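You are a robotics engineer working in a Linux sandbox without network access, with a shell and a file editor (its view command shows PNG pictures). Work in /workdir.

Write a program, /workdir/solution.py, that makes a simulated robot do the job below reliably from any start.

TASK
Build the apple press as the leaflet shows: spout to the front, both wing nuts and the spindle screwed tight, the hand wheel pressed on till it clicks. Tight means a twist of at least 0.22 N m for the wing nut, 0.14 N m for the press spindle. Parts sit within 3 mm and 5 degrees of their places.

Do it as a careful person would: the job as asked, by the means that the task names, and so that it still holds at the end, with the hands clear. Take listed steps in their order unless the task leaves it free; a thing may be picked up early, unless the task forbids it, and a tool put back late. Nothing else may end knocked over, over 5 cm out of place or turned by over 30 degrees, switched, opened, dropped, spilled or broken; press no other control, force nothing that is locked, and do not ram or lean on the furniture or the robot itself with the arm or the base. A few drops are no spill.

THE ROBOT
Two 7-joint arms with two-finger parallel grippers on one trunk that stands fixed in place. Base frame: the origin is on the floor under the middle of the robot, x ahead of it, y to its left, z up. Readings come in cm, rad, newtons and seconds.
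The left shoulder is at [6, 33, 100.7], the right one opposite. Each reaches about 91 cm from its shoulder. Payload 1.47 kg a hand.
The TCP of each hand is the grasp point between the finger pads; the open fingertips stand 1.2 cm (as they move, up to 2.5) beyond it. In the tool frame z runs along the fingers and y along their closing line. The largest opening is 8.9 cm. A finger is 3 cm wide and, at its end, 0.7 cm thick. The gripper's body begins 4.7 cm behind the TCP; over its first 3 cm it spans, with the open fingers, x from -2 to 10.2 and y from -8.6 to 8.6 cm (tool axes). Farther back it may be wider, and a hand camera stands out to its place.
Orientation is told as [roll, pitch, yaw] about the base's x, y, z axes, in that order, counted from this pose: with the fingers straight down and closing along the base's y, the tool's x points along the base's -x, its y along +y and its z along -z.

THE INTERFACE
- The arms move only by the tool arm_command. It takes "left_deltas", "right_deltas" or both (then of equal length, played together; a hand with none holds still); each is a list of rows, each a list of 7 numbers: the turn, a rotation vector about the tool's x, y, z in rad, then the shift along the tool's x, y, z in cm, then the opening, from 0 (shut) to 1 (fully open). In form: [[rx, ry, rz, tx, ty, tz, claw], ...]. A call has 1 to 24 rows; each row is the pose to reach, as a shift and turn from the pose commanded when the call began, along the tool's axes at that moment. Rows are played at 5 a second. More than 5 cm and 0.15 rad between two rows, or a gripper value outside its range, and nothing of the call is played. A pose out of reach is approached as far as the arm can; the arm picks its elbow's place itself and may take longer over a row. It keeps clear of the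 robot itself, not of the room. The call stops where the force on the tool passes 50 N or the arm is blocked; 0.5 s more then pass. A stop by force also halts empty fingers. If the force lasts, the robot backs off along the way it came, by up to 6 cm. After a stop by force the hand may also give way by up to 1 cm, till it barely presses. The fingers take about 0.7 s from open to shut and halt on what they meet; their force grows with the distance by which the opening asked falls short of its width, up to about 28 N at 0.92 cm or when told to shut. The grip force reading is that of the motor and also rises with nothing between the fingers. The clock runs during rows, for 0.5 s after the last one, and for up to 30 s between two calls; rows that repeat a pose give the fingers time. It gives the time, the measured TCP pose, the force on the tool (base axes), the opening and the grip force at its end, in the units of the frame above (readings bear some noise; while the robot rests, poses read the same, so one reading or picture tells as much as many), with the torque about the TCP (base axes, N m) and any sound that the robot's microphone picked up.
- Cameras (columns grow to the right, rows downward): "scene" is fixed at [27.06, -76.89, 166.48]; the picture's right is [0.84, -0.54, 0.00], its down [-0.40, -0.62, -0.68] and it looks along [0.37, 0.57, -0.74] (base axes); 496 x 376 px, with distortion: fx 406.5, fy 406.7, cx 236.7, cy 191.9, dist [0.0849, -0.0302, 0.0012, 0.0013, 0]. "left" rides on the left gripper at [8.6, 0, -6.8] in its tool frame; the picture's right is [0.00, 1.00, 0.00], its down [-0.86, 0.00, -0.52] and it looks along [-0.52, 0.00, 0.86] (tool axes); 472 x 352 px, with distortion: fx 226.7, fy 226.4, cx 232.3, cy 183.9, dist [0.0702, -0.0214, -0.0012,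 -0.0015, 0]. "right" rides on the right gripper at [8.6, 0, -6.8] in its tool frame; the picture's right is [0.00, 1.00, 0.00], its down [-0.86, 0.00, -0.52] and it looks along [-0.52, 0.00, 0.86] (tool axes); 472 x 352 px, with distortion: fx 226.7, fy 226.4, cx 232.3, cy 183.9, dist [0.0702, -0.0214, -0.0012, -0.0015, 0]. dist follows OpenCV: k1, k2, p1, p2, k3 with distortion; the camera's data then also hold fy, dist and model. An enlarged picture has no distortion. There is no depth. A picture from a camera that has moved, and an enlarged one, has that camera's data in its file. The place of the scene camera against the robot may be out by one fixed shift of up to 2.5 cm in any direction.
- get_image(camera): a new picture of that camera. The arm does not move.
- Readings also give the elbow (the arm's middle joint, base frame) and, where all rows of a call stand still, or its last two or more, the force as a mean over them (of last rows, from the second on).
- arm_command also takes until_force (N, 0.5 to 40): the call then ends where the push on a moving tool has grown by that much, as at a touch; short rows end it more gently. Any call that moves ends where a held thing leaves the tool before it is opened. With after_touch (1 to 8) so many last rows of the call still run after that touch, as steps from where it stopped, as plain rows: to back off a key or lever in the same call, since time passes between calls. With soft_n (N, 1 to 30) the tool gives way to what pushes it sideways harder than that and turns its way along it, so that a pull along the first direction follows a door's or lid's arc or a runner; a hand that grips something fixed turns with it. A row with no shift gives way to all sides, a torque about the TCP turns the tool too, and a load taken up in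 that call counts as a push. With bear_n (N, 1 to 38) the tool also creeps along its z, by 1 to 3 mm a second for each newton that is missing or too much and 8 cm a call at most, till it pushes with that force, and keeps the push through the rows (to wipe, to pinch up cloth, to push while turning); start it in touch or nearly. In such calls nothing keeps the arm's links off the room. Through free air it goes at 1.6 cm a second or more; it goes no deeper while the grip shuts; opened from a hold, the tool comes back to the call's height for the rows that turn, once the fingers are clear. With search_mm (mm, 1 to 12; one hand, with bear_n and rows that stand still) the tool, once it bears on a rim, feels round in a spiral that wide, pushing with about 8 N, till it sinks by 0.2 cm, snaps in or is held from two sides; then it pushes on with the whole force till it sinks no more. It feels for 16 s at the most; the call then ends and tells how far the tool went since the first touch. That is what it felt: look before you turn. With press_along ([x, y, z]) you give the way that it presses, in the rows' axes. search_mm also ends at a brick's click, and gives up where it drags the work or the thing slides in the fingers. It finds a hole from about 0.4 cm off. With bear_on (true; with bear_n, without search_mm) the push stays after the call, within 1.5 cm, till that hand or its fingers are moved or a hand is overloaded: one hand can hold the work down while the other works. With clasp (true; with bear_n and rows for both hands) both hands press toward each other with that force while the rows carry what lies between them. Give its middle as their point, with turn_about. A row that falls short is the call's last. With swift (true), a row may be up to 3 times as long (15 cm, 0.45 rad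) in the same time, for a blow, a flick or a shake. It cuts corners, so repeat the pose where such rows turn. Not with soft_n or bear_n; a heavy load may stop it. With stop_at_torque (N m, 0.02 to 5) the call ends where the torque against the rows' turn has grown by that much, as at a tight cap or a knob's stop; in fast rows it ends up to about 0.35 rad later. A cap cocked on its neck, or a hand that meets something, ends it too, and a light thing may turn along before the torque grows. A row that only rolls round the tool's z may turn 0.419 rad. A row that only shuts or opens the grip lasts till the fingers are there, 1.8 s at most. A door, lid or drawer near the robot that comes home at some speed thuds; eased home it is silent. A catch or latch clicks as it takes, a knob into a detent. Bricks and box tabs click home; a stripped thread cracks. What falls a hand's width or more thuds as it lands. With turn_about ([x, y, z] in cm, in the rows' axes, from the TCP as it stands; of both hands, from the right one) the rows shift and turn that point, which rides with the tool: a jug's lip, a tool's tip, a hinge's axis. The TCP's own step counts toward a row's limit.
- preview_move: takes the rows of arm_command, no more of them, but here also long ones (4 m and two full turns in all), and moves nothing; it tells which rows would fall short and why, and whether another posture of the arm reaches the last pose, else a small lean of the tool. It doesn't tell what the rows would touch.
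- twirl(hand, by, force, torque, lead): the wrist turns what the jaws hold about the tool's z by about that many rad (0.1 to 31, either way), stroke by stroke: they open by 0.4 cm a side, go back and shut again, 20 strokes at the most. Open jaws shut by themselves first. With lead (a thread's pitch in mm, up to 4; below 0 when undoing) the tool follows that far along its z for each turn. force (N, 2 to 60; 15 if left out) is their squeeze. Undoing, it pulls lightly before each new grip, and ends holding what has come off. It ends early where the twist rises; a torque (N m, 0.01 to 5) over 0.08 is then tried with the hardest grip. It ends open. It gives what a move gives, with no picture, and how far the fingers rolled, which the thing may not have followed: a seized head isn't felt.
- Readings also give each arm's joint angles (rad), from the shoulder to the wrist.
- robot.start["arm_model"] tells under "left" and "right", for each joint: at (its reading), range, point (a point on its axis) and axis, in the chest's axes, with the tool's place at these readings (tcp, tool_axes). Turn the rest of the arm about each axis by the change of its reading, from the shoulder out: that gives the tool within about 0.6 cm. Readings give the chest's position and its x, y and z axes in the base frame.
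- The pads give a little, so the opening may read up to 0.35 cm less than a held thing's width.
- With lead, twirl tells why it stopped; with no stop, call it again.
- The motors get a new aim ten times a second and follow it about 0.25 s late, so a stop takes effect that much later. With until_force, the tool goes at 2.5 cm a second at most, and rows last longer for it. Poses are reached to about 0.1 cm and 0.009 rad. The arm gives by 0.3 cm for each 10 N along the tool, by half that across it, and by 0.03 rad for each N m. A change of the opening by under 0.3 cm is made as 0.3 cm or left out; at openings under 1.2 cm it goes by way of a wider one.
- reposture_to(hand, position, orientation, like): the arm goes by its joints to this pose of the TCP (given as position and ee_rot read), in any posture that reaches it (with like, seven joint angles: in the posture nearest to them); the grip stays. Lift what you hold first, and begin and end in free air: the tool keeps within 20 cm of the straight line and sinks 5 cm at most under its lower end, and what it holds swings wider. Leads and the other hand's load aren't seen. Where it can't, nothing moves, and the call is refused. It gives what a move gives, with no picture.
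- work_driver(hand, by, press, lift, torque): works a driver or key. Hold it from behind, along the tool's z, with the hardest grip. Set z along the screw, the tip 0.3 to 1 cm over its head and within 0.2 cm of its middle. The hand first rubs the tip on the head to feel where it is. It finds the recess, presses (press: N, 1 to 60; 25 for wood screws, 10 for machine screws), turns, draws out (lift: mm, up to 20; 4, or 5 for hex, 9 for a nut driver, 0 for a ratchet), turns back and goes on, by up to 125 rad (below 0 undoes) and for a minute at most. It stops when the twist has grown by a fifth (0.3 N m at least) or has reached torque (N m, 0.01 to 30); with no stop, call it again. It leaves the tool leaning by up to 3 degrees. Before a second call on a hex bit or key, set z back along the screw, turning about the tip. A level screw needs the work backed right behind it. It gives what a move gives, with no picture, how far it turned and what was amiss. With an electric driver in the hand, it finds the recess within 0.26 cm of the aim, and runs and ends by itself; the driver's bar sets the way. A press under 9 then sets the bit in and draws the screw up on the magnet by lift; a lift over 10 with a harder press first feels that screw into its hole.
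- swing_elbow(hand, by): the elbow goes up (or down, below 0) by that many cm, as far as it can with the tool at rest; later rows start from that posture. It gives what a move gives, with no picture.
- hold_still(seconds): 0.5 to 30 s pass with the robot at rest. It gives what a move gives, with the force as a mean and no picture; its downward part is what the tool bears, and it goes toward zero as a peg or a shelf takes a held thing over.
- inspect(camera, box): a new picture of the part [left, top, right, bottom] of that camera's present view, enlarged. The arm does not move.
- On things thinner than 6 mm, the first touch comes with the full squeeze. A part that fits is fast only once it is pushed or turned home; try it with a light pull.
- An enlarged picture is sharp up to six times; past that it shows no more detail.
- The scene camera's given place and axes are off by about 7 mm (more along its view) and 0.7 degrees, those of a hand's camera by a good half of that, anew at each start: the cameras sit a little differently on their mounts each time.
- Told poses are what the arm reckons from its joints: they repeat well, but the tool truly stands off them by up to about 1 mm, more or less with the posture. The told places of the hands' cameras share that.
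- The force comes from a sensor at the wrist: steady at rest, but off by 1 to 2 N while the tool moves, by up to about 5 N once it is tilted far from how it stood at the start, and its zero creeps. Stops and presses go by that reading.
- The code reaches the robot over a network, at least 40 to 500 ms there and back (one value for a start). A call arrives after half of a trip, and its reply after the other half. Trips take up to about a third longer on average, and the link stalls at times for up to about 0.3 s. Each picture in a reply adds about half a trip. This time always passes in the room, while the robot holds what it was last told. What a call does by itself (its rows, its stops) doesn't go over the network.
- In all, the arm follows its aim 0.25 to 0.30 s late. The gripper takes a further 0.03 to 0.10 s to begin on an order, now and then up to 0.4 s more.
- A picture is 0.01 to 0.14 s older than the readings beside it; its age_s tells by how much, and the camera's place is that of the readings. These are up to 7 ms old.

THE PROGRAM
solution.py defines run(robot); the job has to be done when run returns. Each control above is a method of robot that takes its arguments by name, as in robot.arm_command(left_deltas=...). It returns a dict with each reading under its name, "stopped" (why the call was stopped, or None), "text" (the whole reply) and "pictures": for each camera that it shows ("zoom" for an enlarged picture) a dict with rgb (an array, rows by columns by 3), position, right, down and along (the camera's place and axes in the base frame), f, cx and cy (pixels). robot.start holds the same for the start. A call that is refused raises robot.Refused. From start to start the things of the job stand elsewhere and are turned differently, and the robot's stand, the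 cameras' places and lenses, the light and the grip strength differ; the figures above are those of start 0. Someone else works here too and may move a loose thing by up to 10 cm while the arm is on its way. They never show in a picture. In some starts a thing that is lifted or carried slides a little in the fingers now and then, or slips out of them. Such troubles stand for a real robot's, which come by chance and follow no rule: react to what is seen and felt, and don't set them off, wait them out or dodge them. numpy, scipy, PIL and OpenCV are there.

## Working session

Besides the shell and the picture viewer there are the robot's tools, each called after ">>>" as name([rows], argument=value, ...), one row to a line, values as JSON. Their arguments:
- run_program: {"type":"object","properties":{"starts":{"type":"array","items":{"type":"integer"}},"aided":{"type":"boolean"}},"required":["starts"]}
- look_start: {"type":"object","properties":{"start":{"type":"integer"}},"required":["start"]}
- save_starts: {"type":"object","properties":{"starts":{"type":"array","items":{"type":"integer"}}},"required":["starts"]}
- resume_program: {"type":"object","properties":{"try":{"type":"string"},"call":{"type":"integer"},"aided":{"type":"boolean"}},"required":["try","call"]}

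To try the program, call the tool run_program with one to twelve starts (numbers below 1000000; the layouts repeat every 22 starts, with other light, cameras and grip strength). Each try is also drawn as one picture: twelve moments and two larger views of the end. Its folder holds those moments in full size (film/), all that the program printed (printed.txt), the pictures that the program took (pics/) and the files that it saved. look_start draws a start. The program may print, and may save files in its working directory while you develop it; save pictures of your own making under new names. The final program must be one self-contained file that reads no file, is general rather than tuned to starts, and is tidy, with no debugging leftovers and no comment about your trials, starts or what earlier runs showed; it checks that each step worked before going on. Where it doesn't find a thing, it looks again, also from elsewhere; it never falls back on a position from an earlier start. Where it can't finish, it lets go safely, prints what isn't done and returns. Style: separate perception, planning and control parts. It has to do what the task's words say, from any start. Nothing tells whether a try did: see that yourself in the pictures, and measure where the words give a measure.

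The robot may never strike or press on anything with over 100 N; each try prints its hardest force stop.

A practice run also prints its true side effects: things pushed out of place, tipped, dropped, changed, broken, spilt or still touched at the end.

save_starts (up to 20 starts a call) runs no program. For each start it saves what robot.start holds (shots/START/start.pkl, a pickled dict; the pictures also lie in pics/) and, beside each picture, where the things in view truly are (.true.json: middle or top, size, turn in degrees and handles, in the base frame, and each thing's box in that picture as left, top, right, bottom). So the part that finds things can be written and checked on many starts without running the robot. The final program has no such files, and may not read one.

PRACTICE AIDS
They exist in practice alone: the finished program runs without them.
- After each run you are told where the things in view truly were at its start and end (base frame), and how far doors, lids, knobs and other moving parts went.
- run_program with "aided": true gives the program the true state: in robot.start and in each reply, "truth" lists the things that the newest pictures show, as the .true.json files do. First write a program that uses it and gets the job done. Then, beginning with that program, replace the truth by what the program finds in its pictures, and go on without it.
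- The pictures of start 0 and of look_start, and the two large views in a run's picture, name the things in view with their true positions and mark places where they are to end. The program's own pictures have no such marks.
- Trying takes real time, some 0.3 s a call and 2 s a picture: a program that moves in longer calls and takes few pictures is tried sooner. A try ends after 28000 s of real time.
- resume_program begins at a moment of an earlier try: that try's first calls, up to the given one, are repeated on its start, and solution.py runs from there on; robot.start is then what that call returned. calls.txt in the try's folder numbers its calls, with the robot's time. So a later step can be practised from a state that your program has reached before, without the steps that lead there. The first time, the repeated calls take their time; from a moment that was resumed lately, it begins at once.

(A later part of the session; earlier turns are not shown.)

```bash
cd /workdir && cat src/c_fitting.py src/d_finding.py
```

```text
# ======================================================================================
# Perception: fitting shapes to pictures
# ======================================================================================

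TABLE_GREY = 150.0


def ramp(value, zero, one):
    return np.clip((value - zero) / (one - zero), 0, 1)


class View:
    """An undistorted picture, the true pose of its camera and the things that ride in front of it."""

    def __init__(self, picture, pose, riders=(), balance=1.0, distance=48.0):
        self.rgb = np.asarray(picture["rgb"], np.float32) * np.float32(balance)
        self.f, self.centre = picture["f"], np.array([picture["cx"], picture["cy"]])
        self.size = np.array(self.rgb.shape[1::-1])
        self.riders, self.scale = list(riders), distance / self.f
        self.place(pose)
        self._smooth, self._flow, self._tints = {}, {}, {}

    def place(self, pose):
        self.pose, self.back, self.eye = pose, inv(pose), pose[:3, 3]

    def project(self, points):
        p = apply(self.back, points)
        return self.centre + self.f * p[..., :2] / np.maximum(p[..., 2:], 1e-3)

    def covers(self, points, border=4):
        pixels = self.project(points)
        return (pixels > border).all(-1) & (pixels < self.size - 1 - border).all(-1)

    def pixel_size(self, point):
        return max(apply(self.back, point)[2], 1.0) / self.f

    def on_level(self, pixels, z):
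        """Where the pixels' lines of sight meet the height z."""
        rays = np.concatenate([(pixels - self.centre) / self.f, np.ones_like(pixels[..., :1])], -1)
        rays = rays @ self.pose[:3, :3].T
        return self.eye + rays * (z - self.eye[2]) / np.minimum(rays[..., 2:], -1e-3)

    def smooth(self, blur):
        blur = max(0.8, round(2 * blur) / 2)
        if blur not in self._smooth:
            self._smooth[blur] = cv2.GaussianBlur(self.rgb, (0, 0), blur)
        return self._smooth[blur]

    def blurred(self, image, length, least=0.7):
        return cv2.GaussianBlur(image, (0, 0), max(least, length / self.scale))

    def grown(self, image, length):
        """The picture with its bright parts grown, or shrunk, by a length in cm."""
        width = 1 + 2 * int(min(abs(length) / self.scale + 0.5, 20))
        return (cv2.dilate if length > 0 else cv2.erode)(image, np.ones((width, width), np.uint8))

    def flow(self, blur):
        """Per pixel, the doubled direction of the colour gradient: length 1 at an edge, 0 on a plain face."""
        blur = max(1.0, round(2 * blur) / 2)
        if blur not in self._flow:
            image = self.smooth(max(0.8, 0.5 * blur))
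            dx, dy = (cv2.Sobel(image, cv2.CV_32F, *order, scale=0.125) for order in ((1, 0), (0, 1)))
            xx, yy, xy = (dx * dx).sum(2), (dy * dy).sum(2), (dx * dy).sum(2)
            faint = (4.0 / max(1.0, 0.5 * blur)) ** 2
            flow = np.dstack([xx - yy, 2 * xy]) / (xx + yy + faint)[..., None]
            self._flow[blur] = cv2.GaussianBlur(flow, (0, 0), 0.5 * blur)
        return self._flow[blur]

    def tint(self, colour):
        """Per pixel, from 0 to 1, how much it looks like a material."""
        if not self._tints:
            logs = np.log(self.smooth(1.0) / TABLE_GREY + 0.03)
            red, yellow, light = logs[..., 0] - logs[..., 1], logs[..., 1] - logs[..., 2], logs.mean(2)
            grey = ramp(np.hypot(red, yellow), 0.2, 0.1)
            plain = np.log(self.rgb.mean(2) + 12)
            busy = self.blurred(np.abs(self.blurred(plain, 0.05) - self.blurred(plain, 0.14, 1.4)), 0.12)
            self._tints = {
                "table": grey * ramp(light, -0.9, -0.6),
                "blue": ramp(yellow, -0.06, -0.16),
                "steel": grey * ramp(busy - np.percentile(busy, 35), 0.005, 0.022),
                "green": ramp(red, -0.08, -0.2),
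                "red": ramp(red, 0.25, 0.45) * ramp(red - 2 * yellow, 0, 0.25),
                "brown": ramp(red, 0.12, 0.25) * ramp(light, -0.1, -0.35) * ramp(yellow - red, 0.2, 0.0),
                "wood": ramp(yellow, 0.08, 0.17) * ramp(yellow, 0.75, 0.55) * ramp(red, -0.05, 0.03) * ramp(light, -0.8, -0.5),
                "brass": ramp(yellow, 0.2, 0.4) * ramp(yellow - red, 0.1, 0.25)}
        return self._tints[colour]

    def in_sight(self, shape, pose, local, others):
        """Which of a shape's own points lie in the picture and are hidden by nothing."""
        points = apply(pose, local)
        seen = self.covers(points)
        seen[seen] = ~shape.hides(local[seen], apply(inv(pose), self.eye))
        middle = apply(pose, shape.middle) - self.eye
        for other, at in itertools.chain(self.riders, others):
            to_other = apply(at, other.middle) - self.eye
            along = np.clip(to_other @ middle / (middle @ middle), 0, 1)
            if seen.any() and np.linalg.norm(to_other - along * middle) < other.extent + along * shape.extent:
                back = inv(at)
                seen[seen] = ~other.hides(apply(back, points[seen]), apply(back, self.eye))
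        return seen

    def contour(self, shape, pose, others=(), limit=2000):
        """The visible outline and creases of a shape: points and tangents in the base frame."""
        rows = shape.edges
        sight = apply(inv(pose), self.eye) - rows[:, :3]
        a, b = (sight * rows[:, 6:9]).sum(1) > 0, (sight * rows[:, 9:12]).sum(1) > 0
        rows = thinned(rows[(a ^ b) | (a & (rows[:, 12] > 0))], limit)
        rows = moved_rows(pose, rows[self.in_sight(shape, pose, rows[:, :3], others), :6])
        return rows[:, :3], rows[:, 3:]

    def faces(self, kind, pose, others=(), limit=200):
        """Points on the visible faces of a part that have its main colour."""
        shape = kind.shape
        facing = (unit(apply(inv(pose), self.eye) - shape.points) * shape.skin[:, 3:]).sum(1) > 0.25
        local = thinned(shape.points[facing & (shape.colours == kind.colour)], limit)
        return apply(pose, local[self.in_sight(shape, pose, local, others)])

    def silhouettes(self, bodies):
        """1 where the picture shows one of the bodies, else 0."""
        mask = np.zeros(self.size[::-1], np.uint8)
        for shape, pose in bodies:
            for solid in shape.solids:
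                corners = apply(pose, solid.corners)
                if apply(self.back, corners)[:, 2].min() > 2:
                    pixels = np.clip(self.project(corners), -4000, 4000).round().astype(np.int32)
                    cv2.fillConvexPoly(mask, cv2.convexHull(pixels), 1)
        return mask

    def surround(self, shape, pose, distance, limit=48):
        """Points that lie a distance outside a shape's outline in the picture."""
        lines, _ = cv2.findContours(self.grown(self.silhouettes([(shape, pose)]), distance), cv2.RETR_EXTERNAL,
                                    cv2.CHAIN_APPROX_NONE)
        pixels = thinned(np.vstack([np.zeros((0, 2))] + [line[:, 0] for line in lines]), limit)
        depth = apply(self.back @ pose, shape.middle)[2]
        return apply(self.pose, depth * np.column_stack([(pixels - self.centre) / self.f, np.ones(len(pixels))]))

    def across(self, points, tangents):
        """Pixels of contour points and the unit normals of the contour there."""
        pixels = self.project(points)
        along = unit(self.project(points + 0.01 * tangents) - pixels)
        return pixels, along[:, ::-1] * (-1, 1)

    def nearest_edges(self, pixels, normals, reach):
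        """Offset along each normal to the best edge within `reach` pixels, and that edge's strength (0 to 1)."""
        step = max(0.6, reach / 8)
        offsets = step * np.arange(-10, 11)
        image, along = self.smooth(0.6 * step), normals[:, ::-1] * (1, -1)
        line = pixels[:, None] + offsets[:, None] * normals[:, None]
        strips = [sample(image, line + side * max(1.5, step) * along[:, None]) for side in (-1, 0, 1)]
        profile = sum(strips) / 3
        slope = np.linalg.norm(profile[:, 2:] - profile[:, :-2], axis=2)
        askew = np.linalg.norm(strips[2] - strips[0], axis=2)[:, 2:-2] * step / max(1.5, step)
        left, mid, right = slope[:, :-2], slope[:, 1:-1], slope[:, 2:]
        strength = mid / (mid + 8.0 + 2 * askew) * ((mid >= left) & (mid > right))
        best = np.argmax(strength * np.sqrt(np.sqrt(mid)) * np.exp(-(offsets[2:-2] / reach) ** 2), axis=1)
        pick = np.arange(len(pixels)), best
        fine = 0.5 * (left[pick] - right[pick]) / np.minimum(left[pick] - 2 * mid[pick] + right[pick], -1e-6)
        return offsets[2:-2][best] + step * np.clip(fine, -0.5, 0.5), strength[pick]

    def measure(self, shape, pose, reach, others, centre):
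        """Per contour point: its miss (cm), its weight, and the miss's change with a small shift and turn."""
        points, tangents = self.contour(shape, pose, others)
        if len(points) < 3:
            return np.zeros(0), np.zeros(0), np.zeros((0, 6))
        pixels, normals = self.across(points, tangents)
        pixel = self.pixel_size(points.mean(0))
        offset, strength = self.nearest_edges(pixels, normals, max(2.0, reach / pixel))
        p = apply(self.back, points)
        plane = np.column_stack([normals, -(normals * p[:, :2]).sum(1) / p[:, 2]]) @ self.pose[:3, :3].T
        return offset * p[:, 2] / self.f, strength, np.hstack([plane, np.cross(points - centre, plane)])


def sample(image, pixels):
    """The picture's values at pixels that are given in an array of any shape."""
    flat = np.asarray(pixels, np.float32).reshape(-1, 2)
    sheet = np.pad(flat, ((0, 256 - len(flat) % 256), (0, 0))).reshape(-1, 256, 2)
    values = cv2.remap(image, sheet, None, cv2.INTER_LINEAR, borderMode=cv2.BORDER_REPLICATE)
    return values.reshape((-1,) + image.shape[2:])[:len(flat)].reshape(pixels.shape[:-1] + image.shape[2:])


@dataclass
class Fit:
    pose: np.ndarray
    support: float
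    count: int

    @property
    def evidence(self):
        return (self.support - 0.3) * self.count


def freedom(shifts, turns, axes=EYE):
    """How far a pose may be off: spreads of shift (cm) and turn (rad) along the axes of a frame."""
    spreads = np.zeros((6, 6))
    spreads[:3, :3], spreads[3:, 3:] = axes[:3, :3] * shifts, axes[:3, :3] * turns
    return spreads


ON_LEVEL = freedom((1, 1, 0), (0, 0, 0.3))
NEAR_LEVEL = freedom((1, 1, 0.05), (0, 0, 0.01))
AS_LEFT = freedom((1, 1, 0), (0, 0, 0.03))
ON_AXIS = freedom((0.04, 0.04, 0.5), (0, 0, 0.3))


def reaches(first, last=0.06):
    return np.geomspace(max(first, last), last, 4 + int(2.5 * np.log2(max(first, last) / last)))


def weigh(miss, strength, reach, pixel):
    scale = max(0.5 * reach, 0.7 * pixel)
    return strength ** 2 / (1 + (miss / scale) ** 2) ** 2 / (4 * scale) ** 2


def fit(views, shape, pose, spreads=ON_LEVEL, reach=0.4, others=(), centre=None):
    """Moves a pose, as far as `spreads` allows, till the shape's contour lies on the pictures' edges."""
    anchor = shape.middle if centre is None else centre
    total = np.zeros(6)
    for window in reaches(reach):
        middle = apply(pose, anchor)
        normal, pull = np.eye(6), -total
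        for view in views:
            miss, strength, change = view.measure(shape, pose, window, others, middle)
            weight, change = weigh(miss, strength, window, view.pixel_size(middle)), change @ spreads
            normal += change.T @ (change * weight[:, None])
            pull += change.T @ (weight * miss)
        step = np.linalg.solve(normal, pull)
        total += step
        move = spreads @ step
        pose = shift(*move[:3]) @ about(middle, turn(*move[3:])) @ pose
    return Fit(pose, *support(views, shape, pose, others))


def support(views, shape, pose, others=(), fixed=(0, 0, 0)):
    """The share of the visible contour that lies on an edge, and the number of its points.

    Points that tell only of the direction `fixed` do not count.
    """
    hits, count, middle = 0.0, 0.0, apply(pose, shape.middle)
    for view in views:
        miss, strength, change = view.measure(shape, pose, 0.08, others, middle)
        tolerance, weights = max(0.06, view.pixel_size(middle)), 1 - (unit(change[:, :3]) @ fixed) ** 2
        hits += (weights * np.clip(2.5 * strength - 0.5, 0, 1) * np.exp(-(miss / tolerance) ** 4)).sum()
        count += weights.sum()
    return hits / max(count, 8), count


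def sweep(view, shape, pose, offsets, step, others=(), limit=150):
    """Per shift of a pose and per contour point, from -1 to 1, how well it follows an edge of the picture."""
    points, tangents = view.contour(shape, pose, others, limit)
    if len(points) < 8:
        return np.zeros((len(offsets), 1))
    _, normals = view.across(points, tangents)
    doubled = np.column_stack([normals[:, 0] ** 2 - normals[:, 1] ** 2, 2 * normals[:, 0] * normals[:, 1]])
    flow = view.flow(min(8.0, 0.8 * step / view.pixel_size(points.mean(0))))
    pixels = view.project(points + offsets[:, None])
    return (sample(flow, pixels) * doubled).sum(2) * ((pixels > 0) & (pixels < view.size)).all(2)


def lattice(step, *halves):
    axes = [step * np.arange(-int(half / step), int(half / step) + 1) for half in halves]
    return np.stack(np.meshgrid(*axes, indexing="ij"), -1).reshape(-1, len(halves))


def finger_views(shots):
    """Pictures of a hand's own fingers, given as (picture, opening), as (view, tool pose, shape)."""
    return [(View(picture, CAMERA_MOUNT), EYE, finger_outline(round(opening, 2))) for picture, opening in shots]


def rough_mount(fingers):
    offsets = lattice(0.1, 1.3, 1.3, 1.3)
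    scores = sum(sweep(view, shape, EYE, offsets, 0.1, limit=90).mean(1) for view, _, shape in fingers)
    return shift(*-offsets[np.argmax(scores)]) @ CAMERA_MOUNT


def adjust_mount(mount, fingers, sights=(), pose=EYE):
    """Refines the camera's pose on the hand, and with it the pose of a thing that was seen from several sides.

    `fingers` and `sights` are (view, tool pose, shape); the fingers' shape stands still in the tool frame.
    """
    spreads = np.zeros((12, 12))
    spreads[:6, :6], spreads[6:, 6:] = freedom((2, 2, 2), (0.05, 0.05, 0.05)), freedom((3, 3, 3), (0.003, 0.003, 1))
    total = np.zeros(12)
    for window in np.geomspace(0.15, 0.03, 14):
        normal, pull = np.eye(12), -total
        for k, (view, tool, shape) in enumerate(list(fingers) + list(sights)):
            own = k < len(fingers)
            at, reach = (EYE, window) if own else (pose, 3 * window)
            view.place(tool @ mount)
            miss, strength, change = view.measure(shape, at, reach, (), at[:3, 3])
            about_tool = change[:, 3:] + np.cross(at[:3, 3] - tool[:3, 3], change[:, :3])
            change = np.hstack([-change[:, :3] @ tool[:3, :3], -about_tool @ tool[:3, :3], change * (not own)]) @ spreads
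            weight = weigh(miss, strength, reach, view.pixel_size(at[:3, 3]))
            normal += change.T @ (change * weight[:, None])
            pull += change.T @ (weight * miss)
        step = np.linalg.solve(normal, pull)
        total += step
        move = spreads @ step
        mount = shift(*move[:3]) @ turn(*move[3:6]) @ mount
        pose = shift(*move[6:9]) @ about(pose[:3, 3], turn(*move[9:])) @ pose
    return mount, pose, min(support([view], shape, EYE)[0] for view, _, shape in fingers)


# ======================================================================================
# Perception: finding the table and the things on it
# ======================================================================================

LEAST_MERIT = 0.48


@dataclass(eq=False)
class Thing:
    """A part, a rack or a holder; it moves along with its `host`."""
    kind: Kind
    pose: np.ndarray
    placed: bool = False
    host: "Thing" = None

    @property
    def body(self):
        return self.kind.shape, self.pose

    @property
    def middle(self):
        return apply(self.pose, self.kind.shape.middle)


def bodies(things, but=()):
    return [thing.body for thing in things if thing not in but]


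def white_balance(pictures):
    """Gains that turn the commonest near-grey colour of the pictures, the table's, into TABLE_GREY."""
    pixels = np.vstack([cv2.blur(np.asarray(p["rgb"], np.float32), (4, 4))[::4, ::4].reshape(-1, 3) for p in pictures])
    logs = np.log(pixels[pixels.min(1) > 50])
    hue, centre = logs - logs.mean(1, keepdims=True), np.zeros(3)
    for window in (0.25, 0.15, 0.08, 0.05, 0.05):
        near = np.linalg.norm(hue - centre, axis=1) < window
        centre = np.median(hue[near], axis=0)
    return TABLE_GREY / np.exp(centre + np.median(logs[near].mean(1)))


def table_outline(views, level):
    """The convex outline of the grey table top, as far as the views show it."""
    step, corner = 0.5, np.array([25.0, -110.0])
    cells = corner + step * np.stack(np.mgrid[:170, :400], -1)
    points = np.dstack([cells, np.full(cells.shape[:2], level)])
    grey = np.max([sample(v.tint("table"), v.project(points)) * v.covers(points) for v in views], axis=0)
    mask = cv2.morphologyEx((grey > 0.7).astype(np.uint8), cv2.MORPH_OPEN, np.ones((5, 5), np.uint8))
    _, labels, stats, _ = cv2.connectedComponentsWithStats(mask, connectivity=4)
    top = cells[labels == 1 + np.argmax(stats[1:, cv2.CC_STAT_AREA])].astype(np.float32)
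    return cv2.approxPolyDP(cv2.convexHull(top), 0.5, True)[:, 0].astype(float)


class Evidence:
    """What one view says for or against a kind of part, leaving aside the things that are known."""

    def __init__(self, view, kind, others):
        self.view, self.kind, self.others = view, kind, others
        self.known = view.grown(view.silhouettes(list(others) + view.riders), 0.4)
        self.tint = view.tint(kind.colour)
        self.fresh, self._bounds = self.tint * (1 - self.known), {}

    def bounds(self, step):
        if step not in self._bounds:
            self._bounds[step] = self.view.grown(self.fresh, step / 2), self.view.grown(self.fresh, -step / 2)
        return self._bounds[step]

    def scores(self, pose, offsets, step):
        """For shifts of a pose that are `step` apart, how well the colour and the edges agree."""
        view, (most, least) = self.view, self.bounds(step)
        faces, around = view.faces(self.kind, pose, limit=48), view.surround(self.kind.shape, pose, 0.35)
        if min(len(faces), len(around)) < 3:
            return np.zeros(len(offsets))
        colour = (sample(most, view.project(faces + offsets[:, None])).mean(1)
                  - sample(least, view.project(around + offsets[:, None])).mean(1))
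        scores, near = 0.5 * colour, colour >= 0.6 * colour.max()
        if colour.max() > 0.15:
            scores[near] += sweep(view, self.kind.shape, pose, offsets[near], step).mean(1)
        return scores

    def guesses(self, stance, period, cells, step):
        """Likely poses of a part that rests in a stance at one of the cells, as (score, pose)."""
        view, shape, found = self.view, self.kind.shape, []
        middle = apply(stance, shape.middle)
        stance = shift(-middle[0], -middle[1]) @ stance
        footprint = apply(stance, shape.points)[:, :2]
        radius = np.linalg.norm(footprint, axis=1).max()
        coloured = np.unique(np.floor(footprint[shape.colours == self.kind.colour] / 0.8), axis=0)
        cells = cells[view.covers(cells + UP * middle[2], 10)]
        window = 1 + 2 * int(radius / view.scale)
        share = sample(cv2.blur(self.bounds(step)[0], (window, window)), view.project(cells + UP * middle[2]))
        cells = cells[share > max(len(coloured) * 0.2 / (2 * radius) ** 2, 0.35 * share.max(initial=0))]
        tiles = np.floor(cells[:, :2] / max(12.0, 2 * radius)) @ (1, 1000)
        for tile in np.unique(tiles):
            spots = cells[tiles == tile]
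            centre, best = spots.mean(0), []
            for yaw in np.linspace(0, period, 1 + int(period * radius / (1.5 * step)), endpoint=False):
                pose = shift(*centre) @ turn(z=yaw) @ stance
                scores = self.scores(pose, spots - centre, step)
                best += [(scores[k], shift(*spots[k] - centre) @ pose) for k in np.argsort(-scores)[:40:2]]
            found += distinct(best, shape, 0.4 * radius, 6)
        return found

    def sharpen(self, pose, period, step):
        """The best pose on a finer grid round a guess."""
        middle, offsets = apply(pose, self.kind.shape.middle), lattice(step / 3, step, step, 0)
        yaws = np.arange(-3, 4) * 0.4 * step / self.kind.shape.extent if period else [0]
        poses = [about(middle, turn(z=yaw)) @ pose for yaw in yaws]
        scores = np.array([self.scores(p, offsets, step / 3) for p in poses])
        k, j = np.unravel_index(np.argmax(scores), scores.shape)
        return shift(*offsets[j]) @ poses[k]

    def colour(self, pose):
        """How much of the part's colour lies inside its outline, less how much lies just outside."""
        view = self.view
        faces, around = view.faces(self.kind, pose, self.others), view.surround(self.kind.shape, pose, 0.4)
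        inside = sample(view.grown(self.tint, 0.1), view.project(faces)).sum() / max(len(faces), 5)
        return inside - sample(self.fresh, view.project(around)).sum() / max(len(around), 5)


def merit(views, kind, found, others=()):
    """From 0 to 1, how well a fitted part agrees with the pictures in outline and colour."""
    colour = max((Evidence(view, kind, others).colour(found.pose) for view in views), default=0.0)
    return np.sqrt(found.support * max(colour, 0.0))


def distinct(scored, shape, distance, most=12):
    """The best of (score, pose, ...) entries, without those that lie where a better one does."""
    kept = []
    for entry in sorted(scored, key=lambda e: -e[0]):
        middle = apply(entry[1], shape.middle)
        if all(np.linalg.norm(middle - apply(k[1], shape.middle)) > distance for k in kept):
            kept.append(entry)
        if len(kept) == most:
            break
    return kept


def settle(views, kind, pose, reach, others):
    """Fits a part where it rests, trying all its turns about its own axis."""
    found = fit(views, kind.shape, pose, ON_LEVEL, reach, others)
    if kind.spins:
        scores = [sum((sweep(view, kind.shape, found.pose @ spin, np.zeros((1, 3)), 0.4, others, 2000) - 0.1).sum()
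                      for view in views[:2]) for spin in kind.spins]
        found = fit(views, kind.shape, found.pose @ kind.spins[np.argmax(scores)], ON_LEVEL, min(reach, 0.25), others)
    return found


def showing(views, point):
    """The views that show a point, the sharpest first."""
    return sorted((v for v in views if v.covers(point, 12)), key=lambda v: v.pixel_size(point))


def overlaps(shape, pose, others, depth=0.45):
    points = apply(pose, thinned(shape.points, 150))
    return any(np.linalg.norm(apply(at, other.middle) - apply(pose, shape.middle)) < other.extent + shape.extent
               and other.distance(apply(inv(at), points)).min() < -depth for other, at in others)


def search(views, kind, area, level, others, count=1):
    """Up to `count` parts of a kind that rest on the table within an area, as (merit, pose), the best first."""
    shape, step = kind.shape, float(np.clip(kind.shape.extent / 15, 0.16, 0.9))
    (x0, y0), (x1, y1) = area.outline.min(0) - 2, area.outline.max(0) + 2
    cells = np.stack(np.meshgrid(np.arange(x0, x1, step), np.arange(y0, y1, step), level), -1).reshape(-1, 3)
    cells = cells[area.distance(cells) < 2]
    sources, found, kept = [Evidence(view, kind, others) for view in views], [], []
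    for stance, period in kind.stances:
        scored = [(*guess, source) for source in sources for guess in source.guesses(stance, period, cells, step)]
        scored = [g for g in distinct(scored, shape, 0.3 * shape.extent) if not overlaps(shape, g[1], others, 1.0)]
        for score, pose, source in scored[:3 * count + 1]:
            if score > max(0.25, 0.6 * scored[0][0]):
                seen = showing(views, apply(pose, shape.middle))[:3]
                fitted = settle(seen, kind, source.sharpen(pose, period, step), step / 2.5, others)
                found.append((merit(seen, kind, fitted, others), fitted.pose))
        kept = []
        for value, pose in distinct(found, shape, 0.5 * shape.extent):
            if value > LEAST_MERIT and not overlaps(shape, pose, others + [(shape, p) for _, p in kept]):
                kept.append((value, pose))
        if kind.colour != "steel" and sum(value > 0.7 for value, _ in kept) >= count:
            break
    return kept[:count]


def sockets(kind, things):
    """Where racks and holders keep parts of this kind, as (host, pose)."""
    if kind.name == "stave":
        return [(thing, pose) for thing in things if thing.kind.name == "rack" for pose in rack_slots(thing.pose)]
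    if kind.name == "spindle":
        return [(thing, thing.pose @ shift(z=HOLDER_FLOOR)) for thing in things if thing.kind.name == "holder"]
    return []


def search_sockets(views, kind, things):
    """The parts of a kind that stand in their rack or holder, the surest first."""
    others, fellows, found = bodies(things), bodies(t for t in things if t.kind is kind), []
    free = [(host, pose) for host, pose in sockets(kind, things) if not overlaps(kind.shape, pose, fellows, 0.2)]
    for host, pose in free:
        seen = showing(views, apply(pose, kind.shape.middle))[:3]
        around = others + [(kind.shape, p) for _, p in free if p is not pose]
        fitted = settle(seen, kind, pose, 0.3, around)
        if gap(fitted.pose, pose)[0] < 0.8:
            found.append((merit(seen, kind, fitted, around), Thing(kind, fitted.pose, host=host)))
    return [thing for value, thing in sorted(found, key=lambda entry: -entry[0]) if value > LEAST_MERIT]


def find_parts(views, kind, area, level, things, count):
    """Up to `count` parts of a kind that are not among the known things, in their sockets or on the table."""
    found = search_sockets(views, kind, things)[:count]
    if len(found) < count:
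        found += [Thing(kind, pose) for _, pose in search(views, kind, area, level, bodies(things + found), count - len(found))]
    return found


def patch(point, radius):
    """The part of the table round a point."""
    return Solid("table", 0, 200, outline=polygon(radius, 8) + point[:2])


def track(views, shape, pose, spreads, reach, others, centre=None):
    """Fits a part that may be off sideways by `reach`: first by trying shifts and turns, then by its edges."""
    step = max(0.08, reach / 8)
    offsets, middle = lattice(step, reach, reach, 0), apply(pose, shape.middle if centre is None else centre)
    twists = np.arange(-4, 5) * reach / 4 if spreads[5, 5] > 0.1 else np.zeros(1)
    poses = [about(middle, turn(z=twist / max(shape.extent, 4))) @ pose for twist in twists]
    scores = np.array([sum(sweep(view, shape, p, offsets, step, others).mean(1) for view in views) for p in poses])
    scores -= 0.05 * len(views) * np.hypot(twists[:, None], np.linalg.norm(offsets, axis=1)) / reach
    k, j = np.unravel_index(np.argmax(scores), scores.shape)
    return max((fit(views, shape, start, spreads, 0.2, others, centre) for start in (pose, shift(*offsets[j]) @ poses[k])),
               key=lambda found: found.support)


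def fit_held(view, shape, pose, tool, others):
    """Fits a part that lies between the pads, where it can only slide along them and swing about their closing line.

    Of a part that is seen edge-on, so few edges tell of that, that only a slide straight down is reckoned with.
    """
    def telling(at):
        return support([view], shape, at, others, tool[:3, 1])

    centre = apply(inv(pose), tool[:3, 3] + tool[:3, 2])
    firm = fit([view], shape, pose, freedom((0.1, 0.03, 0.015), (0.006, 0.01, 0.03), tool), 0.2, others, centre)
    share, count = telling(firm.pose)
    if count < 35:
        sunk = max(shifted(firm.pose, -np.arange(0.4, 1.9, 0.05)[:, None] * UP), key=telling)
        return Fit(sunk, *support([view], shape, sunk, others)) if telling(sunk)[0] > max(0.55, share + 0.3) else firm
    offsets = lattice(0.12, 1.0, 0, 1.5) @ tool[:3, :3].T
    swung = [about(apply(pose, centre), turn(*angle * tool[:3, 1])) @ pose for angle in np.arange(-8, 9) * 2.5 * DEG]
    scores = np.array([sweep(view, shape, p, offsets, 0.12, others, 100).mean(1) for p in swung])
    k, j = np.unravel_index(np.argmax(scores), scores.shape)
    free = freedom((0.5, 0.04, 0.5), (0.01, 0.1, 0.05), tool)
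    slid = max((fit([view], shape, start, free, 0.2, others, centre) for start in (firm.pose, shift(*offsets[j]) @ swung[k])),
               key=lambda found: found.support)
    return slid if slid.support > firm.support + 0.08 else firm
```

```bash
cd /workdir && cat src/f_planning.py
```

```text
# ======================================================================================
# Planning: grips, places and routes
# ======================================================================================

FAR = 3.0
LEAST_CLEARANCE = 0.12
TRANSIT_CLEARANCE = 1.3
HOVER = 1.5
LOOSE_HEIGHT = 8.0


class Trouble(Exception):
    """Something did not go as planned; the step may be tried again."""


class Lost(Trouble):
    """A thing is not where it was thought to be."""

    def __init__(self, thing, how="is not where it was"):
        super().__init__("the %s %s" % (thing.kind.name, how))
        self.thing = thing


@dataclass
class Scene:
    """What is known of the room: the table's height and outline, the things on it, and what only looked like a part."""
    level: float = 74.0
    table: Solid = None
    things: list = field(default_factory=list)
    decoys: list = field(default_factory=list)

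    def of(self, name, placed=None):
        return [t for t in self.things if t.kind.name == name and placed in (None, t.placed)]

    def one(self, name):
        if not self.of(name):
            raise Trouble("the %s is missing" % name)
        return self.of(name)[0]

    def lacks(self, kind):
        return kind.count - len(self.of(kind.name))

    def guests(self, host):
        """All that stands in or on a thing."""
        return [guest for thing in self.things if thing.host is host for guest in [thing] + self.guests(thing)]

    def move(self, thing, pose):
        """Gives a thing a new pose, and takes its guests along."""
        change = pose @ inv(thing.pose)
        for moved in [thing] + self.guests(thing):
            moved.pose = change @ moved.pose


def clearance(balls, obstacles, level=-np.inf):
    """Per set of balls, the least distance to the obstacles and the table, up to FAR."""
    flat = balls.reshape(-1, 4)
    if not len(flat):
        return np.zeros(balls.shape[:-2])
    centres, radii = flat[:, :3], flat[:, 3]
    least = np.minimum(FAR, centres[:, 2] - radii - level)
    low, high = (centres - radii[:, None]).min(0), (centres + radii[:, None]).max(0)
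    for shape, pose in obstacles:
        middle = apply(pose, shape.middle)
        if np.linalg.norm(middle - np.clip(middle, low, high)) > shape.extent + FAR:
            continue
        local = apply(inv(pose), centres)
        near = np.flatnonzero((np.abs(local - shape.middle) - shape.half).max(1) - radii < least)
        if len(near):
            least[near] = np.minimum(least[near], shape.distance(local[near]) - radii[near])
    return least.reshape(balls.shape[:-1]).min(-1)


def hand_with(opening, load=None):
    """The balls of the hand and of what it holds; `load` is (shape, its pose in the tool frame)."""
    balls = hand_balls(round(min(opening, FULL_OPENING), 1))
    if load is None:
        return balls
    points = apply(load[1], thinned(load[0].points, 400))
    return np.vstack([balls, np.pad(points, ((0, 0), (0, 1)))])


@dataclass
class Grip:
    """The tool's pose in a part's frame while the jaws are shut on one of its sites."""
    tool: np.ndarray
    site: Site
    cost: float


@functools.lru_cache(None)
def grips_of(name):
    kind, grips = KINDS[name], []
    for site in kind.sites:
        steps = int(site.askew / (7.5 * DEG) + 0.01)
        for tilt, (rank, depth), offset in itertools.product(
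                7.5 * DEG * np.arange(-steps, steps + 1), enumerate(site.depths), site.offsets):
            tool = (site.at @ turn(y=tilt) @ shift(-np.sign(tilt) * offset, 0, fingertip(site.width) - depth)
                    @ turn(y=PI))
            balls = carried(tool, hand_with(site.width + 0.5))
            if (tilt or not offset) and clearance(balls, [(kind.shape, EYE)]) > LEAST_CLEARANCE:
                grips += [Grip(tool @ flip, site, site.cost + 0.5 * rank + abs(offset)) for flip in turns(2)]
    return grips


@dataclass
class Berth:
    """A pose in which a part stays put. It goes in and out along the vertical, over the length `entry`.

    `host` is the thing that fixes that pose, and `upright` asks for a tool that points straight down.
    A part that is let go leaning falls into the pose `fallen`.
    """
    pose: np.ndarray
    entry: float = 0.0
    host: Thing = None
    upright: bool = False
    fallen: np.ndarray = None

    @property
    def rest(self):
        return self.pose if self.fallen is None else self.fallen


@dataclass
class Hold:
    """How a hand takes a part from a berth or leaves it there; the open hand comes and goes along `away`."""
    hand: str
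    grip: Grip
    tool: np.ndarray
    joints: np.ndarray
    opening: float
    away: np.ndarray

    @property
    def part(self):
        return self.tool @ inv(self.grip.tool)

    @property
    def standoff(self):
        return shift(*self.away) @ self.tool


class Holds:
    """All the ways in which the hands reach a part in one berth. Collisions are checked on demand."""

    STANDOFF = 5.0

    def __init__(self, arms, scene, thing, berth, banned=()):
        self.arms, self.level, self.berth = arms, scene.level, berth
        self.others, self.itself = bodies(scene.things, [thing]), [(thing.kind.shape, berth.pose)]
        self.grips = grips_of(thing.kind.name)
        tools = berth.pose @ np.array(thing.kind.twins)[:, None] @ np.array([g.tool for g in self.grips])
        index = np.tile(np.arange(len(self.grips)), len(thing.kind.twins))
        tools = tools.reshape(-1, 4, 4)
        tilt = np.arccos(np.clip(-tools[:, 2, 2], -1, 1))
        sight = np.arccos(-(tools @ CAMERA_MOUNT)[:, 2, 2].clip(-1, 1))
        cost = (np.array([g.cost for g in self.grips])[index] + 0.5 * (tilt / (30 * DEG)) ** 2
                + 2.0 * ramp(sight, 40 * DEG, 80 * DEG))
        keep = np.flatnonzero(tilt < (2.5 if berth.upright else 62) * DEG)
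        columns = []
        for number, (hand, arm) in enumerate(arms.items()):
            joints, good = arm.solve(tools[keep])
            for tool in (tool for other, tool in banned if other == hand):
                good &= (np.abs(tools[keep] - tool)[:, :3].max(1) > (0.7, 0.7, 0.1, 2.0)).any(1)
            raised = joints.copy()
            raised[good], good[good] = arm.solve(shifted(tools[keep][good], UP * (berth.entry + 3.0)), joints[good])
            good &= np.abs(raised - joints).max(1) < 0.3 + 0.06 * berth.entry
            _, headroom = arm.solve(shifted(tools[keep][good], UP * (berth.entry + 10.0)), raised[good])
            rows = keep[good]
            strain = np.maximum(arm.strain(joints[good]), arm.strain(raised[good])) + 1.5 * ~headroom
            columns.append((number * len(self.grips) + index[rows], tools[rows], joints[good], cost[rows] + strain))
        self.keys, self.tools, self.joints, self.costs = (np.concatenate(c) for c in zip(*columns))
        self.checked = {}

    def cheapest(self):
        """Per pair of hand and grip: the least cost that is not yet ruled out, and the row that has it."""
        costs, rows = np.full(len(self.arms) * len(self.grips), np.inf), np.zeros(len(self.arms) * len(self.grips), int)
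        order = np.argsort(-self.costs, kind="stable")
        costs[self.keys[order]], rows[self.keys[order]] = self.costs[order], order
        return costs, rows

    def check(self, row):
        """The hold of a row, or None if the hand would touch something; the row's cost is brought up to date."""
        if row not in self.checked:
            self.checked[row], extra = self._checked(row)
            self.costs[row] += extra
        return self.checked[row]

    def _checked(self, row):
        number, index = divmod(self.keys[row], len(self.grips))
        hand, grip, tool, joints = list(self.arms)[number], self.grips[index], self.tools[row], self.joints[row]
        arm, width = self.arms[hand], grip.site.width
        rises = np.arange(0, self.berth.entry + HOVER, 0.7)[:, None] * UP
        shut = carried(shifted(tool, rises), hand_with(width))
        if (clearance(shut[0], self.others, self.level) < LEAST_CLEARANCE
                or clearance(arm.forearm(joints[None]), self.others, self.level)[0] < 0.5):
            return None, np.inf
        room = clearance(shut, self.others).min()
        if room < LEAST_CLEARANCE:
            return None, np.inf
        best, cost = None, np.inf
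        ways = [-tool[:3, 2]] + ([UP, unit(UP - tool[:3, 2])] if tool[2, 2] > -0.99 else [])
        for (rank, play), (turned, way) in itertools.product(enumerate((2.4, 1.4, 0.7)), enumerate(ways)):
            least = 0.35 * rank + 0.3 * turned
            if least >= cost:
                continue
            opening, away = min(width + play, FULL_OPENING), self.STANDOFF * way
            balls = carried(shifted(tool, np.linspace(0, 1, 8)[:, None] ** 1.3 * away), hand_with(opening))
            side = min(room, clearance(balls, self.others).min())
            value = least + 2.5 * ramp(side, 0.9, LEAST_CLEARANCE)
            if (value < cost and min(side, clearance(balls, self.itself, self.level).min()) > LEAST_CLEARANCE
                    and reaches_along(arm, joints, tool, away)):
                best, cost = Hold(hand, grip, tool, joints, opening, away), value
        return best, cost

    def best(self):
        """The cheapest hold that is free."""
        while len(self.costs) and np.isfinite(self.costs.min()):
            row = np.argmin(self.costs)
            if row in self.checked:
                return self.checked[row]
            self.check(row)
        return None


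def reaches_along(arm, joints, tool, offset):
    """Whether the arm can shift the tool by an offset without a great change of posture."""
    ends, good = arm.solve(shifted(tool, offset), joints)
    return good[0] and np.abs(ends[0] - joints).max() < 0.15 + 0.06 * np.linalg.norm(offset)


def room_at(arm, postures, balls, obstacles, floor):
    """Per posture, the clearance of the hand and the forearm."""
    tools = arm.chain(postures)[0]
    return clearance(np.concatenate([carried(tools, balls), arm.forearm(postures)], 1), obstacles, floor)


def swing_is_free(arm, first, last, balls, obstacles, floor):
    """Whether all joints can turn at once from one posture to another."""
    count = 3 + int(np.abs(last - first) @ (65, 65, 55, 55, 35, 35, 14) / 1.5)
    postures = np.linspace(first, last, count)
    return all(room_at(arm, part, balls, obstacles, floor).min() > TRANSIT_CLEARANCE
               for part in (postures[count // 2:][:1], postures[::6], postures))


@dataclass
class Move:
    """One hand takes a part from one berth to another without changing its grip."""
    take: Hold
    leave: Hold
    source: Berth
    target: Berth
    cost: float


def direct_move(source, target, limit=np.inf):
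    """The cheapest move between two sets of holds, if one costs less than the limit."""
    while True:
        (first, first_rows), (second, second_rows) = source.cheapest(), target.cheapest()
        total = first + second
        keys = np.argsort(total)[:12]
        if total[keys[0]] >= limit:
            return None
        rows = first_rows[keys[0]], second_rows[keys[0]]
        if rows[0] in source.checked and rows[1] in target.checked:
            return Move(source.checked[rows[0]], target.checked[rows[1]], source.berth, target.berth, total[keys[0]])
        for key in keys[total[keys] < min(limit, total[keys[0]] + 0.5)]:
            if source.check(first_rows[key]):
                target.check(second_rows[key])


class Planner:
    """Chooses grips, places for a change of grip, and routes through the scene."""

    GOOD_COST, REGRIP_COST = 7.0, 4.5

    def __init__(self, arms, scene):
        self.arms, self.scene, self.banned = arms, scene, []

    def holds(self, thing, berth):
        return Holds(self.arms, self.scene, thing, berth, self.banned)

    def berth_of(self, thing):
        """Where a part is now, and how far it has to rise to come free."""
        points, others = apply(thing.pose, thing.kind.shape.points), bodies(self.scene.things, [thing])
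        lowest = points[:, 2].min()
        tops = [solid.corners @ pose[2, :3] + pose[2, 3] for shape, pose in others for solid in shape.solids
                if solid.distance(apply(inv(pose), points[points[:, 2] < lowest + 0.3])).min() < 0.1]
        return Berth(thing.pose, max([0.0] + [top.max() - lowest for top in tops]), thing.host)

    def spots(self, thing, keep_out=(), per_turn=2):
        """Free berths on the table, or in its holder, where a part can be set down; the roomiest first."""
        scene, kind, found = self.scene, thing.kind, []
        others = bodies(scene.things, [thing]) + list(keep_out)
        cells = lattice(2.0, 100, 100, 0) + UP * scene.level
        radii = np.array([np.linalg.norm(cells[:, :2] - arm.shoulder[:2], axis=1) for arm in self.arms.values()])
        keep = (radii.min(0) < 70) & (scene.table.distance(cells) < -0.5)
        cells, radii = cells[keep], radii[:, keep]
        for stance, period, lean in [(*entry, None) for entry in kind.steady] + [(EYE, 2 * PI, lean) for lean in kind.tipped]:
            for yaw in np.arange(0, max(period, 0.1) - 0.01, min(max(period, 0.1), PI / 6)):
                pose = turn(z=yaw) @ stance
                middle = apply(pose, kind.shape.middle)
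                pose = shift(-middle[0], -middle[1]) @ pose
                points = apply(pose, thinned(kind.shape.points, 120)) + cells[:, None]
                room = clearance(np.pad(points, ((0, 0), (0, 0), (0, 1))), others)
                inside = scene.table.distance(points.reshape(-1, 3)).reshape(len(cells), -1).max(1) < 0
                around = clearance(np.pad(cells + 3 * UP, ((0, 0), (0, 1)), constant_values=5.0)[:, None], others)
                travel = np.linalg.norm(cells - thing.middle, axis=1)
                for radius in radii:
                    cost = (2 * ramp(room, FAR, 1.0) + 0.2 * (FAR - around) + 0.012 * travel
                            + ramp(np.abs(radius - 58), 4, 12) + np.where(inside & (room > 1.0) & (radius < 70), 0, np.inf))
                    for _ in range(per_turn):
                        k = np.argmin(cost)
                        if np.isfinite(cost[k]):
                            rest = shift(*cells[k]) @ pose
                            found.append((cost[k], Berth(rest) if lean is None else Berth(rest @ lean, fallen=rest)))
                        cost[np.linalg.norm(cells - cells[k], axis=1) < 9] = np.inf
        for host, pose in sockets(kind, scene.of("holder")):
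            if host is not thing.host:
                depth = apply(host.pose, host.kind.shape.points)[:, 2].max() - pose[2, 3]
                found.append((0.5, Berth(pose, depth, host)))
        return sorted(found, key=lambda entry: entry[0])

    def routable(self, thing, plan):
        """The move that `plan` gives, planned anew till the loaded hand has a route for it."""
        for _ in range(12):
            move = plan()
            if move is None:
                break
            arm, grip, holds = self.arms[move.take.hand], move.take.grip, (move.take, move.leave)
            balls = hand_with(grip.site.width, (thing.kind.shape, inv(grip.tool)))
            poses = [shift(z=berth.entry + HOVER) @ hold.tool for hold, berth in zip(holds, (move.source, move.target))]
            ends = [(pose, arm.solve(pose, hold.joints)[0][0], balls) for hold, pose in zip(holds, poses)]
            try:
                self.route(move.take.hand, *ends, [thing])
                return move
            except Trouble:
                self.ban(holds[np.argmax([end[1][3] for end in ends])])
        raise Trouble("no way to move the " + thing.kind.name)

    def ban(self, hold):
        self.banned.append((hold.hand, hold.tool))

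    def easiest(self, things, goal):
        """Which of several equal parts is the easiest to bring to the goal."""
        if len(things) == 1:
            return things[0]
        target, best, cost = self.holds(things[0], goal), None, np.inf
        for thing in things:
            move = direct_move(self.holds(thing, self.berth_of(thing)), target, cost)
            if move:
                best, cost = thing, move.cost
        return best or min(things, key=lambda t: np.linalg.norm(t.middle - goal.pose[:3, 3]))

    def next_move(self, thing, goal):
        """The first move of the cheapest way to the goal that has at most two changes of grip."""
        source, target = self.holds(thing, self.berth_of(thing)), self.holds(thing, goal)
        best = direct_move(source, target)
        cost = best.cost if best else np.inf
        if cost < self.GOOD_COST or not source.best() or not target.best():
            return best
        onward, reached = [], []
        for price, berth in self.spots(thing):
            stop = self.holds(thing, berth)
            allowed = cost - price - self.REGRIP_COST
            rest = stop if berth.fallen is None else self.holds(thing, Berth(berth.fallen))
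            second = direct_move(rest, target, allowed)
            first = direct_move(source, stop, allowed - (second.cost if second else 0))
            if first and second:
                best, cost = first, first.cost + second.cost + price + self.REGRIP_COST
            elif first or second:
                (reached if first else onward).append(((first or second).cost + price, rest if first else stop, first))
            if cost < 1.5 * self.GOOD_COST + self.REGRIP_COST and len(onward) + len(reached) > 8:
                break
        reached, onward = (sorted(stops, key=lambda entry: entry[0])[:20] for stops in (reached, onward))
        for (before, stop, first), (after, next_stop, _) in itertools.product(reached, onward):
            middle = direct_move(stop, next_stop, cost - before - after - 2 * self.REGRIP_COST)
            if middle:
                best, cost = first, before + after + middle.cost + 2 * self.REGRIP_COST
        return best

    def move_aside(self, thing, keep_out):
        """A move that puts a part on a free spot of the table, away from the given bodies."""
        source, best, cost = self.holds(thing, self.berth_of(thing)), None, np.inf
        for price, berth in self.spots(thing, keep_out)[:60]:
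            lying = tilt_of(berth.rest) > 0.5
            move = direct_move(source, self.holds(thing, berth), cost - price - 3 * lying)
            if move:
                best, cost = move, move.cost + price + 3 * lying
        return best

    def turning_hold(self, thing, seat):
        """A hold from straight above on a screw, which stays free while the screw goes down to its seat."""
        drop = thing.pose[2, 3] - seat[2, 3]
        holds = self.holds(thing, Berth(shift(z=-drop) @ thing.pose, drop, upright=True))
        centred = np.array([grip.site is thing.kind.sites[0] and abs(grip.tool[2, 2]) > 0.999 for grip in holds.grips])
        holds.costs[~centred[holds.keys % len(holds.grips)]] = np.inf
        hold = holds.best()
        if hold is None:
            raise Trouble("no hold from which to turn the " + thing.kind.name)
        return replace(hold, tool=shift(z=drop) @ hold.tool)

    def free_ground(self, hand, tool, balls, but):
        """A tool pose just over a free part of the table, leaning as the tool does now, and its posture."""
        scene, arm = self.scene, self.arms[hand]
        low = carried(tool, balls)
        height = tool[2, 3] - (low[:, 2] - low[:, 3]).min() + scene.level + 2 * HOVER
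        cells = lattice(4.0, 100, 100, 0) + UP * height
        cells = cells[scene.table.distance(cells) < -7]
        poses = np.vstack([shifted(spin @ shift(*-tool[:3, 3]) @ tool, cells) for spin in turns(6)])
        joints, good = arm.solve(poses)
        poses, joints = poses[good], joints[good]
        room = clearance(carried(shifted(poses, -2 * HOVER * UP), balls), bodies(scene.things, but))
        if not (room > 1.0).any():
            raise Trouble("no free place on the table")
        k = np.argmin(np.where(room > 1.0, arm.strain(joints) - room + 0.02 * np.linalg.norm((poses - tool)[:, :3, 3], axis=1), np.inf))
        return poses[k], joints[k]

    def exits(self, arm, tool, joints, balls, later_balls, obstacles, floor):
        """Ends of straight ways from a pose to where the later balls, too, are in free air, as (length, pose, joints)."""
        def is_free(pose):
            return clearance(carried(pose, later_balls), obstacles, floor) > TRANSIT_CLEARANCE + 0.1

        inward = unit((arm.shoulder - tool[:3, 3]) * (1, 1, 0))
        start = clearance(carried(tool, balls), obstacles, self.scene.level)
        found = [(0.0, tool, joints)] if is_free(tool) else []
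        lengths = np.arange(1.0, 25)
        for detour, way in enumerate(unit([UP, UP + 0.35 * inward, UP - tool[:3, 2], UP + inward, -tool[:3, 2], 0.3 * UP + inward])):
            poses = shifted(tool, lengths[:, None] * way)
            postures, good = arm.solve(poses, joints)
            room = clearance(np.concatenate([carried(poses, balls), arm.forearm(postures)], 1), obstacles, self.scene.level)
            good &= (room > min(0.8, start - 0.08)) & (np.abs(np.diff(postures, axis=0, prepend=[joints])).max(1) < 0.15)
            good = np.logical_and.accumulate(good) & (room > TRANSIT_CLEARANCE + 0.1)
            found += [(lengths[k] + 0.8 * detour, poses[k], postures[k]) for k in (1, 3, 6, 9, 13, 17, 22)
                      if good[k] and is_free(poses[k])]
        return sorted(found, key=lambda entry: entry[0])

    def route(self, hand, start, goal, but=()):
        """A straight way out, postures to swing through, and the pose from which the goal is reached straight.

        Start and goal are each given as (tool pose, joints, balls of the hand). If it can, the route stays above all
        loose things, wherever they may stand by now.
        """
        arm, obstacles = self.arms[hand], bodies(self.scene.things, but)
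        balls = start[2] if start[2] is goal[2] else np.vstack([start[2], goal[2]])
        for floor in (self.scene.level + LOOSE_HEIGHT, self.scene.level):
            outs, ins = (self.exits(arm, *end, balls, obstacles, floor) for end in (start, goal))
            for out, into in sorted(itertools.product(outs, ins), key=lambda pair: pair[0][0] + pair[1][0])[:300]:
                if swing_is_free(arm, out[2], into[2], balls, obstacles, floor):
                    return out[1], [out[2], into[2]], into[1]
            for out, into in itertools.product(outs[::-1][:4], ins[::-1][:4]):
                high = (out[2] + into[2]) / 2
                high[1:6] = -0.35, 0, 1.9, 0, 1.2
                if all(swing_is_free(arm, end[2], high, balls, obstacles, floor) for end in (out, into)):
                    return out[1], [out[2], high, into[2]], into[1]
        raise Trouble("no free route for the %s hand" % hand)

    def viewpoints(self, hand, point, distance, balls):
        """Free tool poses from which the hand's camera looks at a point, as (cost, yaw, pose, joints)."""
        arm, poses, views = self.arms[hand], [], []
        for yaw, bearing, lean in itertools.product(np.arange(0, 360, 20) * DEG, np.arange(0, 360, 90) * DEG, (0, 15, 30)):
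            if lean or not bearing:
                camera = turn(z=yaw + bearing) @ turn(x=lean * DEG) @ turn(z=-bearing) @ FLIP
                poses.append(shift(*point) @ camera @ shift(z=-distance) @ inv(CAMERA_MOUNT))
                views.append((lean, yaw))
        poses = np.array(poses)
        joints, good = arm.solve(poses)
        good[good] = room_at(arm, joints[good], balls, bodies(self.scene.things), self.scene.level + LOOSE_HEIGHT) > 2.5
        costs = arm.strain(joints) + np.array(views)[:, 0] / 25
        return sorted(((costs[k], views[k][1], poses[k], joints[k]) for k in np.flatnonzero(good)), key=lambda e: e[0])


def posts_of(base):
    return apply(base, [(-POST_X, 0, 0), (POST_X, 0, 0)])


def dragged(base, post, offset):
    """The poses of the base while one post is pulled along; the other post trails behind it."""
    posts, poses = posts_of(base), []
    for lead in np.linspace(posts[post], posts[post] + offset, 2 + int(np.linalg.norm(offset)))[1:]:
        posts[1 - post], posts[post] = lead + 2 * POST_X * unit(posts[1 - post] - lead), lead
        across = posts[1] - posts[0]
        poses.append(shift(*posts.mean(0)) @ turn(z=np.arctan2(across[1], across[0])))
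    return poses


class Walk:
    """Plans how the base is pulled, post by post, to where a hand can work straight down on all its screws."""

    ROD_REACH, MIDDLE_REACH = 66.0, 63.5

    def __init__(self, planner):
        self.planner, self.scene, self.base = planner, planner.scene, planner.scene.one("base")
        rim = self.base.kind.shape.solids[0].outline
        rim = np.vstack([spread(a, b, 1.0) for a, b in zip(rim, np.roll(rim, -1, axis=0))])
        self.rim = np.column_stack([rim, np.full(len(rim), 1.0), np.zeros(len(rim))])
        self.target = self.base.pose

    def shortfall(self, poses):
        """How much farther out the base stands than is comfortable."""
        shoulders = np.array([arm.shoulder[:2] for arm in self.planner.arms.values()])
        places = poses[..., None, :2, 3] + np.array([[-POST_X], [0], [POST_X]]) * poses[..., None, :2, 0]
        radii = np.linalg.norm(places[..., None, :] - shoulders, axis=-1).min(-1)
        return (radii - (self.ROD_REACH, self.MIDDLE_REACH, self.ROD_REACH)).max(-1)

    def room(self, poses, things):
        return clearance(carried(np.array(poses), self.rim), bodies(things, [self.base]))

    def next_pull(self, base, things, lengths):
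        """The post to pull next and how far, as long a step as the things in the way allow."""
        errors = posts_of(self.target) - posts_of(base)
        sizes, least = np.linalg.norm(errors, axis=1), min(0.5, self.room([base], things)[0] - 0.1)
        for post, length in itertools.product(np.argsort(-sizes), lengths):
            offset = unit(errors[post]) * min(length, sizes[post])
            if sizes[post] > 0.8 and self.room(dragged(base, post, offset), things).min() > least:
                return post, offset
        return None

    def plan(self):
        """Chooses where the base is to stand, and gives the poses through which it passes."""
        base, fixed = self.base.pose, [t for t in self.scene.things if not t.kind.sites]
        steps = lattice(1.0, 22, 12, 9)
        poses = shifted(np.array([base @ turn(z=10 * DEG * k) for k in range(-9, 10)])[steps[:, 2].astype(int) + 9],
                        steps * (1, 1, 0))
        costs = np.linalg.norm(steps * (1, 1, 2.5), axis=1) + 8 * np.maximum(self.shortfall(poses) + 0.7, 0)
        order = np.argsort(costs)[:1500]
        poses, costs = poses[order], costs[order]
        rims = carried(poses, self.rim)[..., :3]
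        overhang = self.scene.table.distance(rims.reshape(-1, 3)).reshape(len(poses), -1).max(1)
        costs += np.where((overhang < 1.0) & (self.room(poses, fixed) > 1.5), 0, np.inf)
        for thing in self.scene.things:
            costs += ramp(self.room(poses, [thing]), 2.5, 1.5) * (0.6 * thing.kind.shape.extent if thing.kind.name != "beam" else 0)
        for k in np.argsort(costs)[:30]:
            self.target, way = poses[k], [base]
            while len(way) < 120 and (pull := self.next_pull(way[-1], fixed, (3.0, 1.5))):
                way += dragged(way[-1], *pull)
            if gap(way[-1], self.target)[0] < 1.2:
                return way
        self.target = base
        return [base]

    def hold(self, post, offset):
        """A hold on a post from which the arm can pull it by the offset."""
        holds = self.planner.holds(self.base, Berth(self.base.pose))
        near = np.linalg.norm((holds.tools[:, :3, 3] - posts_of(self.base.pose)[post])[:, :2], axis=1) < POST_X
        holds.costs[~near] = np.inf
        holds.costs += 0.8 * np.abs(holds.tools[:, :3, 0] @ unit(offset))
        while hold := holds.best():
            arm = self.planner.arms[hold.hand]
            balls = carried(shifted(hold.tool, np.linspace(0, 1, 6)[:, None] * offset), hand_with(hold.opening))
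            if (reaches_along(arm, hold.joints, hold.tool, offset) and reaches_along(arm, hold.joints, hold.tool, offset + hold.away)
                    and clearance(balls, holds.others).min() > 1.0
                    and clearance(carried(hold.tool, hand_with(hold.opening)[hand_with(hold.opening)[:, 3] > 0]), holds.itself) > 0.8):
                return hold
            holds.costs[np.argmin(holds.costs)] = np.inf
        raise Trouble("no hold on a post of the base")
```

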